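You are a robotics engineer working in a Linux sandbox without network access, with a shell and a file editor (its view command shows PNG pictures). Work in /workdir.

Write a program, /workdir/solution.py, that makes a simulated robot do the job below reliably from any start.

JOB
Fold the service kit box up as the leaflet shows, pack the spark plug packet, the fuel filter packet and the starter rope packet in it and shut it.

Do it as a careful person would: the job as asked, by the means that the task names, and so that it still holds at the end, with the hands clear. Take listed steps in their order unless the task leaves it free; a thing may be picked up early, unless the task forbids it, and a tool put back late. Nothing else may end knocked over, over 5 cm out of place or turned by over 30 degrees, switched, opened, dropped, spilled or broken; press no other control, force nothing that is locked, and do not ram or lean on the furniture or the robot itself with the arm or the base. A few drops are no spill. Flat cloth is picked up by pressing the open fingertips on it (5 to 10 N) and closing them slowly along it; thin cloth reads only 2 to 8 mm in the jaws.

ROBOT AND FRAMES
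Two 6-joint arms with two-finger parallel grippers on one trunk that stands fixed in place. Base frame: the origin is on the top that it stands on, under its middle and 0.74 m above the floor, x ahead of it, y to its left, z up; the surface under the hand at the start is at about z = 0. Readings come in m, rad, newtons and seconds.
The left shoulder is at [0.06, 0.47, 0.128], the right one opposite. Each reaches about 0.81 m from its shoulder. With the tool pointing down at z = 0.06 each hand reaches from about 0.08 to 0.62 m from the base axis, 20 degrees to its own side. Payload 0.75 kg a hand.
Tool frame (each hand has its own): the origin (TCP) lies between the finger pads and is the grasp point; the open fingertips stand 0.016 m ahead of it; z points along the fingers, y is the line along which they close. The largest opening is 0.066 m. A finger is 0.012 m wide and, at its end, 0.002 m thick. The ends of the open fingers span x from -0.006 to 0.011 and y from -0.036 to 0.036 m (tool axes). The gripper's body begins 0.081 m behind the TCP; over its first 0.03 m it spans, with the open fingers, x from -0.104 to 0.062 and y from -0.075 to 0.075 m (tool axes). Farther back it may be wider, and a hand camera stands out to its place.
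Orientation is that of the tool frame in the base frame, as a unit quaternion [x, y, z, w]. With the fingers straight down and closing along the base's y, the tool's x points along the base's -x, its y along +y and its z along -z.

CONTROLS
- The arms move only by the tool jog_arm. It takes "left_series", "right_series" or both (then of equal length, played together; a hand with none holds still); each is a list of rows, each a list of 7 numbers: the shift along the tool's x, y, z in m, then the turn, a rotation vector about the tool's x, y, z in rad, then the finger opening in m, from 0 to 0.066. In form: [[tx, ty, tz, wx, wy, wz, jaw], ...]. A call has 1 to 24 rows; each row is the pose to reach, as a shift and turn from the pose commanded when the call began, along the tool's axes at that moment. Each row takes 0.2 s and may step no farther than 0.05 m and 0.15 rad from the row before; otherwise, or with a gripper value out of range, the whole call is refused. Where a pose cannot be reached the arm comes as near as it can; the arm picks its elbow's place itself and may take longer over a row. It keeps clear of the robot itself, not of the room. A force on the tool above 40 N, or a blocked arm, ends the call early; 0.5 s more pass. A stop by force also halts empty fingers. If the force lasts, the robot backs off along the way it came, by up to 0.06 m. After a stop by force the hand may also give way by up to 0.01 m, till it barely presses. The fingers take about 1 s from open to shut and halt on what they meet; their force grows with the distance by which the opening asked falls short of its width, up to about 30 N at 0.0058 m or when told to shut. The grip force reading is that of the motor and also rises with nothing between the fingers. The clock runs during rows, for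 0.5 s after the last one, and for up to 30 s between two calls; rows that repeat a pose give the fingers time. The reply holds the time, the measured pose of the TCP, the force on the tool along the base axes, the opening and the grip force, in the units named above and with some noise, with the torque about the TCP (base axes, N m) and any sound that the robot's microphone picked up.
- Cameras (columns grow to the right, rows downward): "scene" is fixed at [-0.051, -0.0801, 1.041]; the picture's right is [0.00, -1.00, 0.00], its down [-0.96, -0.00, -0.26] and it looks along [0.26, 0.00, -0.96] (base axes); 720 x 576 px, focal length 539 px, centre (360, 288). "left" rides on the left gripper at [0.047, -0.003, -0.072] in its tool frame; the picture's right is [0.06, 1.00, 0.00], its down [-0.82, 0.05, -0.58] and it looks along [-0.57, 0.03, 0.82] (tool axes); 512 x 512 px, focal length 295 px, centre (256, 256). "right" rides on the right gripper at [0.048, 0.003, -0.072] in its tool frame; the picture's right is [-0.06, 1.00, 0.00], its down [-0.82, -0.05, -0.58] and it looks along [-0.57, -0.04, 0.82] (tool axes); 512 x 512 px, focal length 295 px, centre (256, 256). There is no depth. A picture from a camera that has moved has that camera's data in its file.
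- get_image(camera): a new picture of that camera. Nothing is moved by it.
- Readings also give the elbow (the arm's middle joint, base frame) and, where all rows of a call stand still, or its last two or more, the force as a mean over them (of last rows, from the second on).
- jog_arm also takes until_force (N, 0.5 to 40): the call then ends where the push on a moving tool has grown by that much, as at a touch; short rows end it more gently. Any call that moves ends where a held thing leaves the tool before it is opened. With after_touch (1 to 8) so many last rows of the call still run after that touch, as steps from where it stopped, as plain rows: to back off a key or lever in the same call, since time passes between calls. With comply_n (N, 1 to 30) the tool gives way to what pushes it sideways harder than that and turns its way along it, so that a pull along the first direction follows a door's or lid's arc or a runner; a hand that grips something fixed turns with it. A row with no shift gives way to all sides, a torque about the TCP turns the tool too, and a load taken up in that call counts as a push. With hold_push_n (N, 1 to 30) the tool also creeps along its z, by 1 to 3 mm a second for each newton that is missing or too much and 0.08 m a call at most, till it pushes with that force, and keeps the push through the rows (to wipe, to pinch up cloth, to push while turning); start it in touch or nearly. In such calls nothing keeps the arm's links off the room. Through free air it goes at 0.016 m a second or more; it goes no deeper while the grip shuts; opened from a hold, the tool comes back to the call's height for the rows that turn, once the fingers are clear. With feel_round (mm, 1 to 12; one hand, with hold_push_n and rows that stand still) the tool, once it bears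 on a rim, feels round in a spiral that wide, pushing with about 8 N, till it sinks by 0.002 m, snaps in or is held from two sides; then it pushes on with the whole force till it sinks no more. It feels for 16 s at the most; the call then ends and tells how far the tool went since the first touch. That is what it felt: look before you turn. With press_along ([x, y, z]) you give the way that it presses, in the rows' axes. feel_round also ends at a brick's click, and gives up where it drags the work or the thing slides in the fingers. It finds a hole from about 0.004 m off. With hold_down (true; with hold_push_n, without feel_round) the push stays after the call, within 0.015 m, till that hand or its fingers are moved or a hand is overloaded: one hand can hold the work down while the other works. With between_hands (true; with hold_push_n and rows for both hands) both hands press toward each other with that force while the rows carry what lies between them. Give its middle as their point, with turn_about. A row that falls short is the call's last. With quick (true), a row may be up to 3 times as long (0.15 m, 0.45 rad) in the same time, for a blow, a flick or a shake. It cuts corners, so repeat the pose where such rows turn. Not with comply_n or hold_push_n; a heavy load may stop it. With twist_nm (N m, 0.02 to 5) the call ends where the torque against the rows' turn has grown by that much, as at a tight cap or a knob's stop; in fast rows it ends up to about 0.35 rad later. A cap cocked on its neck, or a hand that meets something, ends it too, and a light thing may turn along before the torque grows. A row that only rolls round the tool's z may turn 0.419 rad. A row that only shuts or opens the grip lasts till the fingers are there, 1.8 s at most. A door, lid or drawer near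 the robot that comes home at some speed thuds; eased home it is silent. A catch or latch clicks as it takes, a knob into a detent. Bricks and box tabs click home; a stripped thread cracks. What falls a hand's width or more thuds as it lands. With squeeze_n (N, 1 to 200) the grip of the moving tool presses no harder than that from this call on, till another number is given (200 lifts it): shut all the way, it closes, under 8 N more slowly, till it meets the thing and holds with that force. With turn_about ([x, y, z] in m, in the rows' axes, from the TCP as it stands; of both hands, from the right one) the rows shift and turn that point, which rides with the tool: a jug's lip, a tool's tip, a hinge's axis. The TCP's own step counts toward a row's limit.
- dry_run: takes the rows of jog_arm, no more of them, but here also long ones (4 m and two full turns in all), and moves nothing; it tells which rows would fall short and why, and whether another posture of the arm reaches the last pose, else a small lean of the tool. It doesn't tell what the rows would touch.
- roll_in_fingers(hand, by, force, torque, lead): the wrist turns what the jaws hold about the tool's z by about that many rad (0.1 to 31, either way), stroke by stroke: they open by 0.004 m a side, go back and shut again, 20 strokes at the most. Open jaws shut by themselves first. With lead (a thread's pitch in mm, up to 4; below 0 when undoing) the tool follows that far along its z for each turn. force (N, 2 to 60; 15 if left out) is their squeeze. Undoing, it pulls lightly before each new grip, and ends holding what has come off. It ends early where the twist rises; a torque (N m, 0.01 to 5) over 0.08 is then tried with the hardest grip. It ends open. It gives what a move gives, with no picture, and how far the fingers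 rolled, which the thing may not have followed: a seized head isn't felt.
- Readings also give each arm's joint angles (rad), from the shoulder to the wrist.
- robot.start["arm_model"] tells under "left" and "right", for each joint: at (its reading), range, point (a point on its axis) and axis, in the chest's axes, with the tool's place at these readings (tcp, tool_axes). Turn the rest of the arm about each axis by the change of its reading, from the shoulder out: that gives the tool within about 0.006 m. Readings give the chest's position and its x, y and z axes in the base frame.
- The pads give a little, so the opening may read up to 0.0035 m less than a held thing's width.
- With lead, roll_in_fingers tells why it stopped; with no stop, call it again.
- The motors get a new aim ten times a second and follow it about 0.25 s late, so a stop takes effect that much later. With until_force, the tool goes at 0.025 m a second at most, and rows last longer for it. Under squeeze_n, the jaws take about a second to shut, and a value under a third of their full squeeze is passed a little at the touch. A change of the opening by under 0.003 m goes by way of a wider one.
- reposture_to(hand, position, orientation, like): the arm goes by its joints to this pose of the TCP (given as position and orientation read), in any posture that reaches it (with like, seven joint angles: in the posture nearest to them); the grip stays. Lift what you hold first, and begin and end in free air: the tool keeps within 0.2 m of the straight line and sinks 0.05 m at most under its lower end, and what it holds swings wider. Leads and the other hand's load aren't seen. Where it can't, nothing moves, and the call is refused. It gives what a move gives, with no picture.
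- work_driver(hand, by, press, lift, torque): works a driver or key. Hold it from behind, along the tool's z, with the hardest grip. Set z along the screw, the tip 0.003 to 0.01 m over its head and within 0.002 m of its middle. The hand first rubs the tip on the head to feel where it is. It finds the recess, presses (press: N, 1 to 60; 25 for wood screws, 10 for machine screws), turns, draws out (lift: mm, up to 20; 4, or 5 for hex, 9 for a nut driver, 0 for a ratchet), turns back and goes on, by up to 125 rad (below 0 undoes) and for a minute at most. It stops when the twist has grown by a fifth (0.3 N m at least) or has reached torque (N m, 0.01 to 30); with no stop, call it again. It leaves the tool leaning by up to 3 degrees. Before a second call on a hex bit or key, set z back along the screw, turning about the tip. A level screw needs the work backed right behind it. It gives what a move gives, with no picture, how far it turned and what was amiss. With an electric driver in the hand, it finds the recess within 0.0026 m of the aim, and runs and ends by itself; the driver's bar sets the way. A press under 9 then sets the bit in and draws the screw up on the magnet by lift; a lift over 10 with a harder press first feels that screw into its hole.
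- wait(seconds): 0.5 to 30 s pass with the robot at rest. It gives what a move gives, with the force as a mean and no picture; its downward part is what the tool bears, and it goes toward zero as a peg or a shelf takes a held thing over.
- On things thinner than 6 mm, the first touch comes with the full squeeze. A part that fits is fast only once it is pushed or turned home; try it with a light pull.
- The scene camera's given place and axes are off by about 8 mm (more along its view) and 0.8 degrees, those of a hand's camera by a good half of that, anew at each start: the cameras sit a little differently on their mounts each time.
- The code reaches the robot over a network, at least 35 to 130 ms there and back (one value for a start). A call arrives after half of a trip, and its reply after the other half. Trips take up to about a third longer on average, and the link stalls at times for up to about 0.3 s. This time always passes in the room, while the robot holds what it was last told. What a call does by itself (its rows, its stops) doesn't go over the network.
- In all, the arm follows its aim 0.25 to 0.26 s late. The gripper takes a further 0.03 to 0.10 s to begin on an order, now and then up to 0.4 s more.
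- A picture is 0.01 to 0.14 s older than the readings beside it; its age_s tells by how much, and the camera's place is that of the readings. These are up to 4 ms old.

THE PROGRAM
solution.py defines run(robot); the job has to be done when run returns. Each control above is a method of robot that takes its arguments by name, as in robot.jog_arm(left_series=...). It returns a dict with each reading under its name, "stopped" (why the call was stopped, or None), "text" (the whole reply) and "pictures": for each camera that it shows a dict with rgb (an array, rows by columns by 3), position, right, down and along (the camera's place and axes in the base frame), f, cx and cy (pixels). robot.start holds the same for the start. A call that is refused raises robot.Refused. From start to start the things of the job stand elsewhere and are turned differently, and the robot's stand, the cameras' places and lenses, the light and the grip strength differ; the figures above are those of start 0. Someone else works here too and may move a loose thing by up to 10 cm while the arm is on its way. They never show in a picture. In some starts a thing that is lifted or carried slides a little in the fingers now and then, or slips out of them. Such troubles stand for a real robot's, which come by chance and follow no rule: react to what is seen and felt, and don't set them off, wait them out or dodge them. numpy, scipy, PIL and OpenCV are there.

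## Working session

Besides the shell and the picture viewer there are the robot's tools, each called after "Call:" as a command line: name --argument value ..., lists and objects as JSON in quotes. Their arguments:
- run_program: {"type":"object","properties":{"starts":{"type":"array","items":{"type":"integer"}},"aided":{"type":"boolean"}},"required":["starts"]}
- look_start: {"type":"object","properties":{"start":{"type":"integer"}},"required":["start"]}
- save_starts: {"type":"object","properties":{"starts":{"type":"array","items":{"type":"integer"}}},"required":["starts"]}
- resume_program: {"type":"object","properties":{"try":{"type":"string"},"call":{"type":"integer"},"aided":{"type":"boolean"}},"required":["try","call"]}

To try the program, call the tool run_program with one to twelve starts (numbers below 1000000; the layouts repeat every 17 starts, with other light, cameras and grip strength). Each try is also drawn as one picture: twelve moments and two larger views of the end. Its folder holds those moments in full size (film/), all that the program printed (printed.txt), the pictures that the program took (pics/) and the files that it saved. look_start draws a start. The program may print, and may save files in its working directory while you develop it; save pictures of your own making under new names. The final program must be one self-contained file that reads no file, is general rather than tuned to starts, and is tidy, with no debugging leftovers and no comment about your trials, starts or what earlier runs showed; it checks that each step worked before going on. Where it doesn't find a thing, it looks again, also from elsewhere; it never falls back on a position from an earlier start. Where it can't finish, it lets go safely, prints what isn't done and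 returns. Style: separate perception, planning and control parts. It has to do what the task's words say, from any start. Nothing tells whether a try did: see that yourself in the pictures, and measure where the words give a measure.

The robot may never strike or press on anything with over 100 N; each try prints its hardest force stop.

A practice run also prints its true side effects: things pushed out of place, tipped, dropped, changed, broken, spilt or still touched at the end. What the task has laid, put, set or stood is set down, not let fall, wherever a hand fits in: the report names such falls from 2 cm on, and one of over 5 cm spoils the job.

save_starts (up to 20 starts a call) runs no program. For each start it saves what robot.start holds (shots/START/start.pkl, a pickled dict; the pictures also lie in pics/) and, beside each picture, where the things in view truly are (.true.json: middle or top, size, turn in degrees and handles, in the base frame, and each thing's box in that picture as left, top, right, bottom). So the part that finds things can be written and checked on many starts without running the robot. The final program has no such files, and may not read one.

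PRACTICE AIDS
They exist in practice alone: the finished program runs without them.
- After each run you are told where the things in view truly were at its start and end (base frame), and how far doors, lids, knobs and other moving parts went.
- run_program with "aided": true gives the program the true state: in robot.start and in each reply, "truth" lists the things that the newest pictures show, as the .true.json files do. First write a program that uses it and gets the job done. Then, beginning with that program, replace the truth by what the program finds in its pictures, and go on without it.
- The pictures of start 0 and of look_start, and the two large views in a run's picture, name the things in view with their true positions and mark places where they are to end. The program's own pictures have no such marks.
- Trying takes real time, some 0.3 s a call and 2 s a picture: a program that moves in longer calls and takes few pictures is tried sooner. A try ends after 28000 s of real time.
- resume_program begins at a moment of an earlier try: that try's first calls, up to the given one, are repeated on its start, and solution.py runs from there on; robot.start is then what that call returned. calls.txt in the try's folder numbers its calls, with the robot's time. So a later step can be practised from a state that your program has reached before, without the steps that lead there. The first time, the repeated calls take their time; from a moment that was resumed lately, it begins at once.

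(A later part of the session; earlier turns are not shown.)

```bash
cd /workdir && wc -l src/*.py && cat build.sh && ls runs | tail -30
```

```text
   438 src/10_geometry.py
   441 src/20_perception.py
   131 src/25_things.py
   446 src/30_strokes.py
   374 src/40_planner.py
   219 src/50_servo.py
   641 src/60_job.py
  2690 total
#!/bin/bash
cd /workdir; cat src/[0-9]*.py > dev/core.py
077_start3
077_start4
077_start7
077_start8
078_start6
079_start1
079_start10
079_start11
079_start12
079_start13
079_start14
079_start2
079_start3
079_start5
079_start7
079_start8
079_start9
080_start7
081_start0
081_start1
081_start13
081_start14
081_start15
081_start16
081_start3
081_start4
081_start5
081_start6
081_start7
081_start9
```

```bash
cd /workdir && cat src/10_geometry.py
```

```text
import contextlib
import copy
import functools
import itertools
import re
from collections import Counter, namedtuple

import cv2
import numpy as np
from scipy.optimize import least_squares
from scipy.sparse import csgraph, csr_matrix
from scipy.spatial.distance import cdist
from scipy.spatial.transform import Rotation

# ======================================================================================
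# Geometry: poses (4 x 4 matrices), the arms and the carton
# ======================================================================================

EX, EY, EZ = np.eye(3)
HANDS = ("left", "right")
OTHER = {"left": "right", "right": "left"}
DEG = np.pi / 180


def unit(v):
    v = np.asarray(v, float)
    return v / np.maximum(np.linalg.norm(v, axis=-1, keepdims=True), 1e-12)


def rotation(vector):
    angle = max(float(np.dot(vector, vector)) ** 0.5, 1e-12)
    x, y, z = np.divide(vector, angle)
    K = np.array([[0, -z, y], [z, 0, -x], [-y, x, 0]])
    return np.eye(3) + np.sin(angle) * K + (1 - np.cos(angle)) * K @ K


def rotation_vector(matrix):
    return Rotation.from_matrix(matrix).as_rotvec()


def pose(position=(0, 0, 0), axes=np.eye(3)):
    T = np.eye(4)
    T[:3, :3], T[:3, 3] = axes, position
    return T


def inverse(T):
    return pose(-T[:3, :3].T @ T[:3, 3], T[:3, :3].T)


def transform(T, points):
    return np.asarray(points, float) @ T[:3, :3].T + T[:3, 3]


def _about(axis, angle):
    c, s = np.cos(angle), np.sin(angle)
    i, j = (axis + 1) % 3, (axis + 2) % 3
    R = np.zeros(np.shape(angle) + (3, 3))
    R[..., axis, axis] = 1
    R[..., i, i] = R[..., j, j] = c
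    R[..., j, i], R[..., i, j] = s, -s
    return R


def table_pose(x, y, yaw):
    T = np.zeros(np.shape(yaw) + (4, 4))
    T[..., :3, :3], T[..., 0, 3], T[..., 1, 3], T[..., 3, 3] = _about(2, yaw), x, y, 1
    return T


def table_place(T):
    return np.array([T[0, 3], T[1, 3], np.arctan2(T[1, 0], T[0, 0])])


def raised(T, height):
    return pose(height * EZ) @ T


def withdrawn(T, distance):
    return T @ pose(-distance * EZ)


def tool_axes(pointing, closing):
    """Tool orientation from the way the fingers point and the line along which they close."""
    z = unit(pointing)
    y = unit(closing - z * (z @ closing))
    return np.column_stack([np.cross(y, z), y, z])


def blend(A, B, t):
    turn = rotation_vector(A[:3, :3].T @ B[:3, :3])
    return pose(A[:3, 3] + t * (B[:3, 3] - A[:3, 3]), A[:3, :3] @ rotation(t * turn))


def wrap(angle):
    return (angle + np.pi) % (2 * np.pi) - np.pi


# ---- arms ----------------------------------------------------------------------------

SHOULDER = {"left": np.array([0.06, 0.47, 0.128]), "right": np.array([0.06, -0.47, 0.128])}
SENSE = {"left": -1.0, "right": 1.0}
UPPER_ARM, FOREARM, HAND_LENGTH, ELBOW_SET = 0.3059, 0.3, 0.2, 0.1962
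JOINT_LOW = np.array([-2.9, -1.7, 0.35, -2.0, 0.3, -2.95])
JOINT_HIGH = np.array([2.9, 1.14, 3.0, 2.0, 2.1, 2.95])
JOINT_STIFFNESS = np.array([155, 260, 230, 55, 62, 30.0])      # N m per rad
JOINT_FRICTION = np.array([0.15, 2.6, 2.0, 0.1, 0.2, 0.05])     # N m, as it shows in the force reading
JAW_OPEN = 0.066
TIP = np.array([0.0035, 0.0, 0.0155])      # middle of the shut fingertips in the tool frame
NO_FORCE = np.zeros(3)

Waypoint = namedtuple("Waypoint", "pose jaw force", defaults=(None, NO_FORCE))


def arm_chain(hand, q):
    """Tool poses, elbows and wrists for joint angles q (..., 6)."""
    q, s = np.asarray(q, float), SENSE[hand]
    waist = _about(2, s * q[..., 0])
    elbow = SHOULDER[hand] + UPPER_ARM * (waist @ _about(1, q[..., 1] + ELBOW_SET))[..., 2]
    forearm = waist @ _about(1, q[..., 1] + q[..., 2])
    wrist = elbow + FOREARM * forearm[..., 2]
    R = forearm @ _about(2, s * q[..., 3]) @ _about(1, q[..., 4]) @ _about(2, s * q[..., 5])
    T = np.zeros(q.shape[:-1] + (4, 4))
    T[..., :3, :3], T[..., :3, 3], T[..., 3, 3] = R, wrist + HAND_LENGTH * R[..., 2], 1
    return T, elbow, wrist


def forward(hand, q):
    return arm_chain(hand, q)[0]


def solve_joints(hand, T):
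    """Joint angles (elbow up, wrist bent forward) for tool poses T (..., 4, 4); a pose out of
    reach gives the stretched arm, which lies outside the joint limits."""
    s, R = SENSE[hand], T[..., :3, :3]
    d = T[..., :3, 3] - HAND_LENGTH * R[..., 2] - SHOULDER[hand]
    yaw = np.arctan2(d[..., 1], d[..., 0])
    cos = np.clip(((d * d).sum(-1) - UPPER_ARM ** 2 - FOREARM ** 2) / (2 * UPPER_ARM * FOREARM), -1, 1)
    bend = np.arccos(cos)
    lift = (np.arctan2(np.hypot(d[..., 0], d[..., 1]), d[..., 2])
            - np.arctan2(FOREARM * np.sin(bend), UPPER_ARM + FOREARM * cos))
    M = np.swapaxes(_about(2, yaw) @ _about(1, lift + bend), -1, -2) @ R
    return np.stack([s * yaw, lift - ELBOW_SET, bend + ELBOW_SET, s * np.arctan2(M[..., 1, 2], M[..., 0, 2]),
                     np.arccos(np.clip(M[..., 2, 2], -1, 1)), s * np.arctan2(M[..., 2, 1], -M[..., 2, 0])], -1)


def joint_margin(q):
    return np.minimum(q - JOINT_LOW, JOINT_HIGH - q).min(-1)


def joint_axes(hand, q):
    """Direction of each joint's axis and a point on it."""
    (T, elbow, wrist), s = arm_chain(hand, q), SENSE[hand]
    waist = _about(2, s * q[0])
    forearm = waist @ _about(1, q[1] + q[2])
    axes = [s * EZ, waist[:, 1], waist[:, 1], s * forearm[:, 2], (forearm @ _about(2, s * q[3]))[:, 1], s * T[:3, 2]]
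    return np.array(axes), np.array([SHOULDER[hand], SHOULDER[hand], elbow, wrist, wrist, wrist])


def gravity_torque(hand, q):
    (T, elbow, wrist), (axes, points) = arm_chain(hand, q), joint_axes(hand, q)
    links = [(0.8, 0.35 * SHOULDER[hand] + 0.65 * elbow, 2), (0.75, 0.4 * elbow + 0.6 * wrist, 3),
             (0.65, wrist + T[:3, :3] @ [-0.01, 0, 0.085], 6)]
    torque = np.zeros(6)
    for mass, centre, n in links:
        torque[:n] += (np.cross(centre - points[:n], -9.81 * mass * EZ) * axes[:n]).sum(1)
    return torque


def joint_yield(hand, q, force):
    """How far the joints give way when the fingertips exert force."""
    axes, points = joint_axes(hand, q)
    return np.cross(axes, transform(forward(hand, q), TIP) - points) @ force / JOINT_STIFFNESS


def bracing(force):
    """The force of the hand that holds the carton down while the other exerts force; the table's friction helps it."""
    return np.r_[-0.6 * force[:2], -16.0 - 0.6 * max(force[2], 0)]


def friction_force(hand, q, heading):
    """What the joints' friction adds to the force that the arm believes it exerts."""
    axes, points = joint_axes(hand, q)
    return np.linalg.solve(np.hstack([np.cross(axes, forward(hand, q)[:3, 3] - points), axes]), JOINT_FRICTION * heading)[:3]


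def push_reading(hand, q, force):
    """About what the arm reads while it builds up force against the friction of its shoulder and elbow; q is (..., 6)."""
    T, elbow, wrist = arm_chain(hand, q)
    axis = unit(np.cross(EZ, wrist - SHOULDER[hand]))
    a, b = (JOINT_FRICTION[j] * np.sign((np.cross(axis, T[..., :3, 3] - joint) * force).sum(-1, keepdims=True))
            for j, joint in ((1, SHOULDER[hand]), (2, elbow)))
    friction = (a * (wrist - elbow) - b * (wrist - SHOULDER[hand])) / (UPPER_ARM * FOREARM * np.sin(q[..., 2:3] - ELBOW_SET) + 1e-6)
    return np.linalg.norm(force + friction, axis=-1)


def fingertip(side, jaw):
    """Middle of one fingertip's inner edge in the tool frame; side 0 gives the point between both."""
    return TIP + side * jaw / 2 * EY


def tool_at(point, axes, tool_point=TIP):
    """The tool pose that puts tool_point on point."""
    return pose(np.asarray(point, float) - axes @ tool_point, axes)


# Balls that enclose the robot: x, y, z in the tool frame and radius, in mm.
_FINGER = np.array([(3.5, 2, 10, 5.5), (3.5, 3.5, 0, 8), (3.5, 6, -15, 11), (3.5, 9, -34, 15), (3.5, 13, -55, 19),
                    (0, 21, -72, 20)])
_PALM = np.array([(0, y, -93, 29) for y in (-50, -25, 0, 25, 50)]
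                 + [(47, 0, -72, 22), (-82, 0, -108, 31), (-48, 0, -112, 28), (0, 0, -130, 36), (0, 0, -168, 36), (0, 0, -200, 40)])
GRIPPER_BALLS = np.vstack([np.stack([_FINGER, _FINGER * [1, -1, 1, 1]], 1).reshape(-1, 4), _PALM]) / 1000
JAW_TRAVEL = np.outer([0.5, -0.5] * len(_FINGER) + [0] * len(_PALM), EY)
ABOVE_TIPS, ABOVE_FINGERS = slice(4, None), slice(2 * len(_FINGER), None)


def balls_of(centres, radius):
    return np.concatenate([centres, np.broadcast_to(radius, np.shape(centres)[:-1])[..., None]], -1)


def gripper_balls(T, jaw):
    local = GRIPPER_BALLS[:, :3] + np.asarray(jaw, float)[..., None, None] * JAW_TRAVEL
    return balls_of(local @ np.swapaxes(T[..., :3, :3], -1, -2) + T[..., None, :3, 3], GRIPPER_BALLS[:, 3])


def arm_balls(hand, q, jaw):
    T, elbow, wrist = arm_chain(hand, q)
    links = [wrist + t * (elbow - wrist) for t in (0.17, 0.34, 0.5, 0.67, 0.84, 1)]
    links += [elbow + t * (SHOULDER[hand] - elbow) for t in (0.2, 0.4)]
    return np.concatenate([gripper_balls(T, jaw), balls_of(np.stack(links, -2), 0.045)], -2)


def gap_between(balls, others):
    """Least gap between each group of balls (..., n, 4) and the others (m, 4)."""
    others = np.reshape(others, (-1, 4))
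    if not len(others):
        return np.ones(balls.shape[:-2])
    parts = np.array_split(balls.reshape(-1, 4), 1 + balls.size * len(others) // 4000000)
    gaps = np.concatenate([(cdist(part[:, :3], others[:, :3]) - others[:, 3]).min(1) - part[:, 3] for part in parts])
    return gaps.reshape(balls.shape[:-1]).min(-1)


# ---- carton --------------------------------------------------------------------------
# Carton frame: origin on the table under the middle of the floor, x across, y towards the lid.

CARD = 0.003
HALF_WIDTH, HALF_DEPTH, RIM = 0.0965, 0.0616, 0.050
EAR_HINGE, WING_HINGE, LID_HINGE, FLAP_HINGE = 0.0584, 0.092, 0.1085, 0.2216

Panel = namedtuple("Panel", "parent hinge outward outline cut")


def _panel(parent, hinge, outward, corners, creases, mirror=1):
    """corners run anticlockwise, in mm on the flat blank; creases numbers the sides that are not cut."""
    outline = np.array(corners, float) * [mirror, 1] / 1000
    cut = [(outline[i], outline[(i + 1) % len(outline)])[::mirror] for i in range(len(outline)) if i not in creases]
    return Panel(parent, np.array([hinge[0] * mirror, hinge[1], CARD / 2]),
                 np.array([outward[0] * mirror, outward[1], 0.0]), outline[::mirror], cut)


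def _both_halves(corners):
    return corners + [(-x, y) for x, y in corners[::-1]]


def _blank():
    floor = _panel(None, (0, 0), (0, 1), _both_halves([(96.5, -61.6), (96.5, 61.6)]), range(4))
    for x0, x1 in ((0.035, 0.0715), (-0.0715, -0.035)):
        slot = np.array([(x0, -0.0528), (x1, -0.0528), (x1, -0.0571), (x0, -0.0571)])
        floor.cut.extend(zip(slot, np.roll(slot, -1, 0)))
    panels = {
        "floor": floor,
        "front wall": _panel("floor", (0, -HALF_DEPTH), (0, -1), _both_halves([(98.2, -109.2), (98.2, -61.6)]), (1, 3)),
        "wall top": _panel("front wall", (0, -0.1087), (0, -1), _both_halves([(93.9, -115.6), (94.3, -109.2)]), (1, 3)),
        "inner wall": _panel("wall top", (0, -0.1156), (0, -1), _both_halves(
            [(36.2, -160.8), (37.2, -163.8), (69.4, -163.8), (70.4, -160.8), (91.2, -160.8), (93.9, -115.6)]), (5,)),
        "back wall": _panel("floor", (0, HALF_DEPTH), (0, 1), _both_halves([(96.9, 61.6), (96.9, 108.5)]), (1, 3)),
        "lid": _panel("back wall", (0, LID_HINGE), (0, 1), _both_halves([(93, 108.5), (93, 222.5)]), range(4)),
        "flap": _panel("lid", (0, FLAP_HINGE), (0, 1), _both_halves([(87.5, 222.5), (75.9, 261.8)]), (3,)),
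    }
    for name, s in (("left", -1), ("right", 1)):
        side = name + " side"
        panels[side] = _panel("floor", (HALF_WIDTH, 0), (1, 0),
                              [(96.5, -58.4), (143.9, -58.4), (143.9, 58.4), (96.5, 58.4)], (0, 2, 3), s)
        panels[name + " front ear"] = _panel(
            side, (0.121, -EAR_HINGE), (0, -1),
            [(99.9, -58.4), (99.9, -118.3), (131.9, -118.3), (142, -98.2), (142, -58.4)], (4,), s)
        panels[name + " back ear"] = _panel(
            side, (0.121, EAR_HINGE), (0, 1), [(99.9, 58.4), (142, 58.4), (142, 93.3), (132, 113.4), (99.9, 113.4)], (0,), s)
        panels[name + " wing"] = _panel(
            "lid", (WING_HINGE, 0.165), (1, 0), [(93, 115.5), (102.5, 117.7), (114.8, 129.4), (123.8, 143.3),
                                                 (131.5, 158.6), (131.5, 200.9), (93, 216)], (6,), s)
    return panels


PANELS = _blank()
FLAT = {name: 0.0 for name in PANELS}
HINGE_AXES = {name: np.cross(panel.outward, EZ) for name, panel in PANELS.items()}


def crease_turn(name, angle):
    """What a fold by angle (any shape) does to a panel, seen from its parent."""
    axis, hinge, T = np.abs(HINGE_AXES[name]).argmax(), PANELS[name].hinge, np.zeros(np.shape(angle) + (4, 4))
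    T[..., :3, :3] = _about(axis, angle * HINGE_AXES[name][axis])
    T[..., :3, 3], T[..., 3, 3] = hinge - T[..., :3, :3] @ hinge, 1
    return T


def panel_pose(angles, name):
    """The pose that takes a panel's points from the flat blank to their folded places."""
    return panel_pose(angles, PANELS[name].parent) @ crease_turn(name, angles[name]) if PANELS[name].parent else np.eye(4)


def panel_poses(angles):
    poses = {"floor": np.eye(4)}
    for name, panel in list(PANELS.items())[1:]:
        poses[name] = poses[panel.parent] @ crease_turn(name, angles[name])
    return poses


def family(name):
    """A panel and all that hang on it."""
    return {name}.union(*(family(child) for child, panel in PANELS.items() if panel.parent == name))


NUMBERS = {name: number for number, name in enumerate(PANELS)}
CARRIES = np.array([[part in family(name) and name != "floor" for part in PANELS] for name in PANELS])


def folded(name, fold):
    """The angles that make up a fold. The narrow wall top and the inner wall go together, under the latter's name;
    the lower of their creases takes the fold first."""
    if name != "inner wall":
        return {name: fold}
    lower = min(max(fold / 2, fold - 20 * DEG), 90 * DEG)
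    return {"wall top": lower, "inner wall": fold - lower}


def fold_of(angles, name):
    return sum(angles[part] for part in folded(name, 0))


ROLLED = {"front wall": 89.5 * DEG, "wall top": 86 * DEG, "inner wall": 93 * DEG}


def is_rolled(angles):
    """Whether the front stands as it only does with its tabs in their slots."""
    return angles["front wall"] > 80 * DEG and fold_of(angles, "inner wall") > 155 * DEG


def tucked(wall, slope):
    """The folds of a lid that slopes up by so much from level, with its flap's edge against the inner wall."""
    ridge = HALF_DEPTH + (LID_HINGE - HALF_DEPTH) * np.cos(wall) - (FLAP_HINGE - LID_HINGE) * np.cos(slope)
    return {"back wall": wall, "lid": np.pi - slope - wall, "flap": slope + np.arccos(np.clip((ridge + 0.0517) / 0.0402, -1, 1))}


def lid_slope(angles):
    return np.pi - angles["back wall"] - angles["lid"]


def inside_outline(outline, points):
    """Which of the points (..., 2) lie in the polygon."""
    a, b = outline, np.roll(outline, -1, 0)
    x, y = points[..., 0, None], points[..., 1, None]
    crossing = a[:, 0] + (y - a[:, 1]) * (b[:, 0] - a[:, 0]) / np.where(b[:, 1] == a[:, 1], 1, b[:, 1] - a[:, 1])
    return (((a[:, 1] > y) != (b[:, 1] > y)) & (x < crossing)).sum(-1) % 2 == 1


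def along_segments(segments, spacing):
    """Evenly spread points on line segments, with the direction of the segment at each."""
    points, directions = [], []
    for a, b in segments:
        n = max(1, int(np.linalg.norm(b - a) / spacing))
        points.append(a + np.outer(np.arange(1, n + 1) / (n + 1), b - a))
        directions.append(np.tile(unit(b - a), (n, 1)))
    return np.vstack(points), np.vstack(directions)


def lifted(points, z):
    return np.concatenate([points, np.full(np.shape(points)[:-1] + (1,), z)], -1)


def _face_points(outline, spacing):
    low, high = outline.min(0), outline.max(0)
    counts = np.maximum(np.round((high - low) / spacing), 1).astype(int)
    grid = np.stack(np.meshgrid(*[(np.arange(n) + 0.5) / n for n in counts]), -1).reshape(-1, 2)
    points = low + grid * (high - low)
    return points[inside_outline(outline, points)]


FACE_POINTS = {name: _face_points(panel.outline, 0.012) for name, panel in PANELS.items()}
RIM_POINTS = {name: np.vstack([panel.outline, along_segments(zip(panel.outline, np.roll(panel.outline, -1, 0)), 0.012)[0]])
              for name, panel in PANELS.items()}


def carton_balls(angles, names=PANELS, table=np.eye(4)):
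    """Small balls all over those parts of the named panels that stand above the table."""
    poses = panel_poses(angles)
    points = np.vstack([np.zeros((0, 3))] + [transform(poses[name], lifted(np.vstack([RIM_POINTS[name], FACE_POINTS[name]]), CARD / 2))
                                             for name in names])
    return balls_of(transform(table, points[points[:, 2] > 2 * CARD]), CARD / 2)


def carton_rim(angles):
    poses = panel_poses(angles)
    return np.vstack([transform(poses[name], lifted(RIM_POINTS[name], CARD / 2)) for name in PANELS])


# A crease is a spring up to its elastic range. Beyond, it folds under a steady moment and keeps part of the fold.
CREASE_MOMENT, CREASE_RANGE, CREASE_SET = 1.8, 14.5 * DEG, 0.585      # the moment in N m per m of crease


def rest_after(fold):
    return max(0.0, CREASE_SET * (fold - CREASE_RANGE))


def crease_moment(name, angle, rest):
    length, farthest = np.ptp(PANELS[name].outline @ HINGE_AXES[name][:2]), CREASE_RANGE + max(rest, 0) / CREASE_SET
    return CREASE_MOMENT * length * np.clip((angle - rest) / (farthest - rest), -1, 1)


# ---- other things --------------------------------------------------------------------

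PACKETS = {"starter rope": (0.056, 0.046, 0.018), "fuel filter": (0.046, 0.030, 0.020), "spark plug": (0.075, 0.022, 0.020)}
LEAFLET, LEAFLET_LEAN = (0.420, 0.193, 0.265), 0.153      # a board on a foot; its top leans so far back along its own y

Packet = namedtuple("Packet", "place size doubt")      # the size as it lies, height last; how far off the place may be


def cuboid_corners(size):
    return np.array(list(itertools.product((-0.5, 0.5), (-0.5, 0.5), (0, 1)))) * size


def packet_balls(packet, frame=np.eye(4)):
    length, width, height = packet.size
    grid = itertools.product(*[np.linspace(-1, 1, int(side / 0.01) + 1) * (side / 2 - 0.007) for side in (length, width)])
    return balls_of(transform(frame @ table_pose(*packet.place), lifted(np.array(list(grid)), height - 0.007)), 0.008)
```

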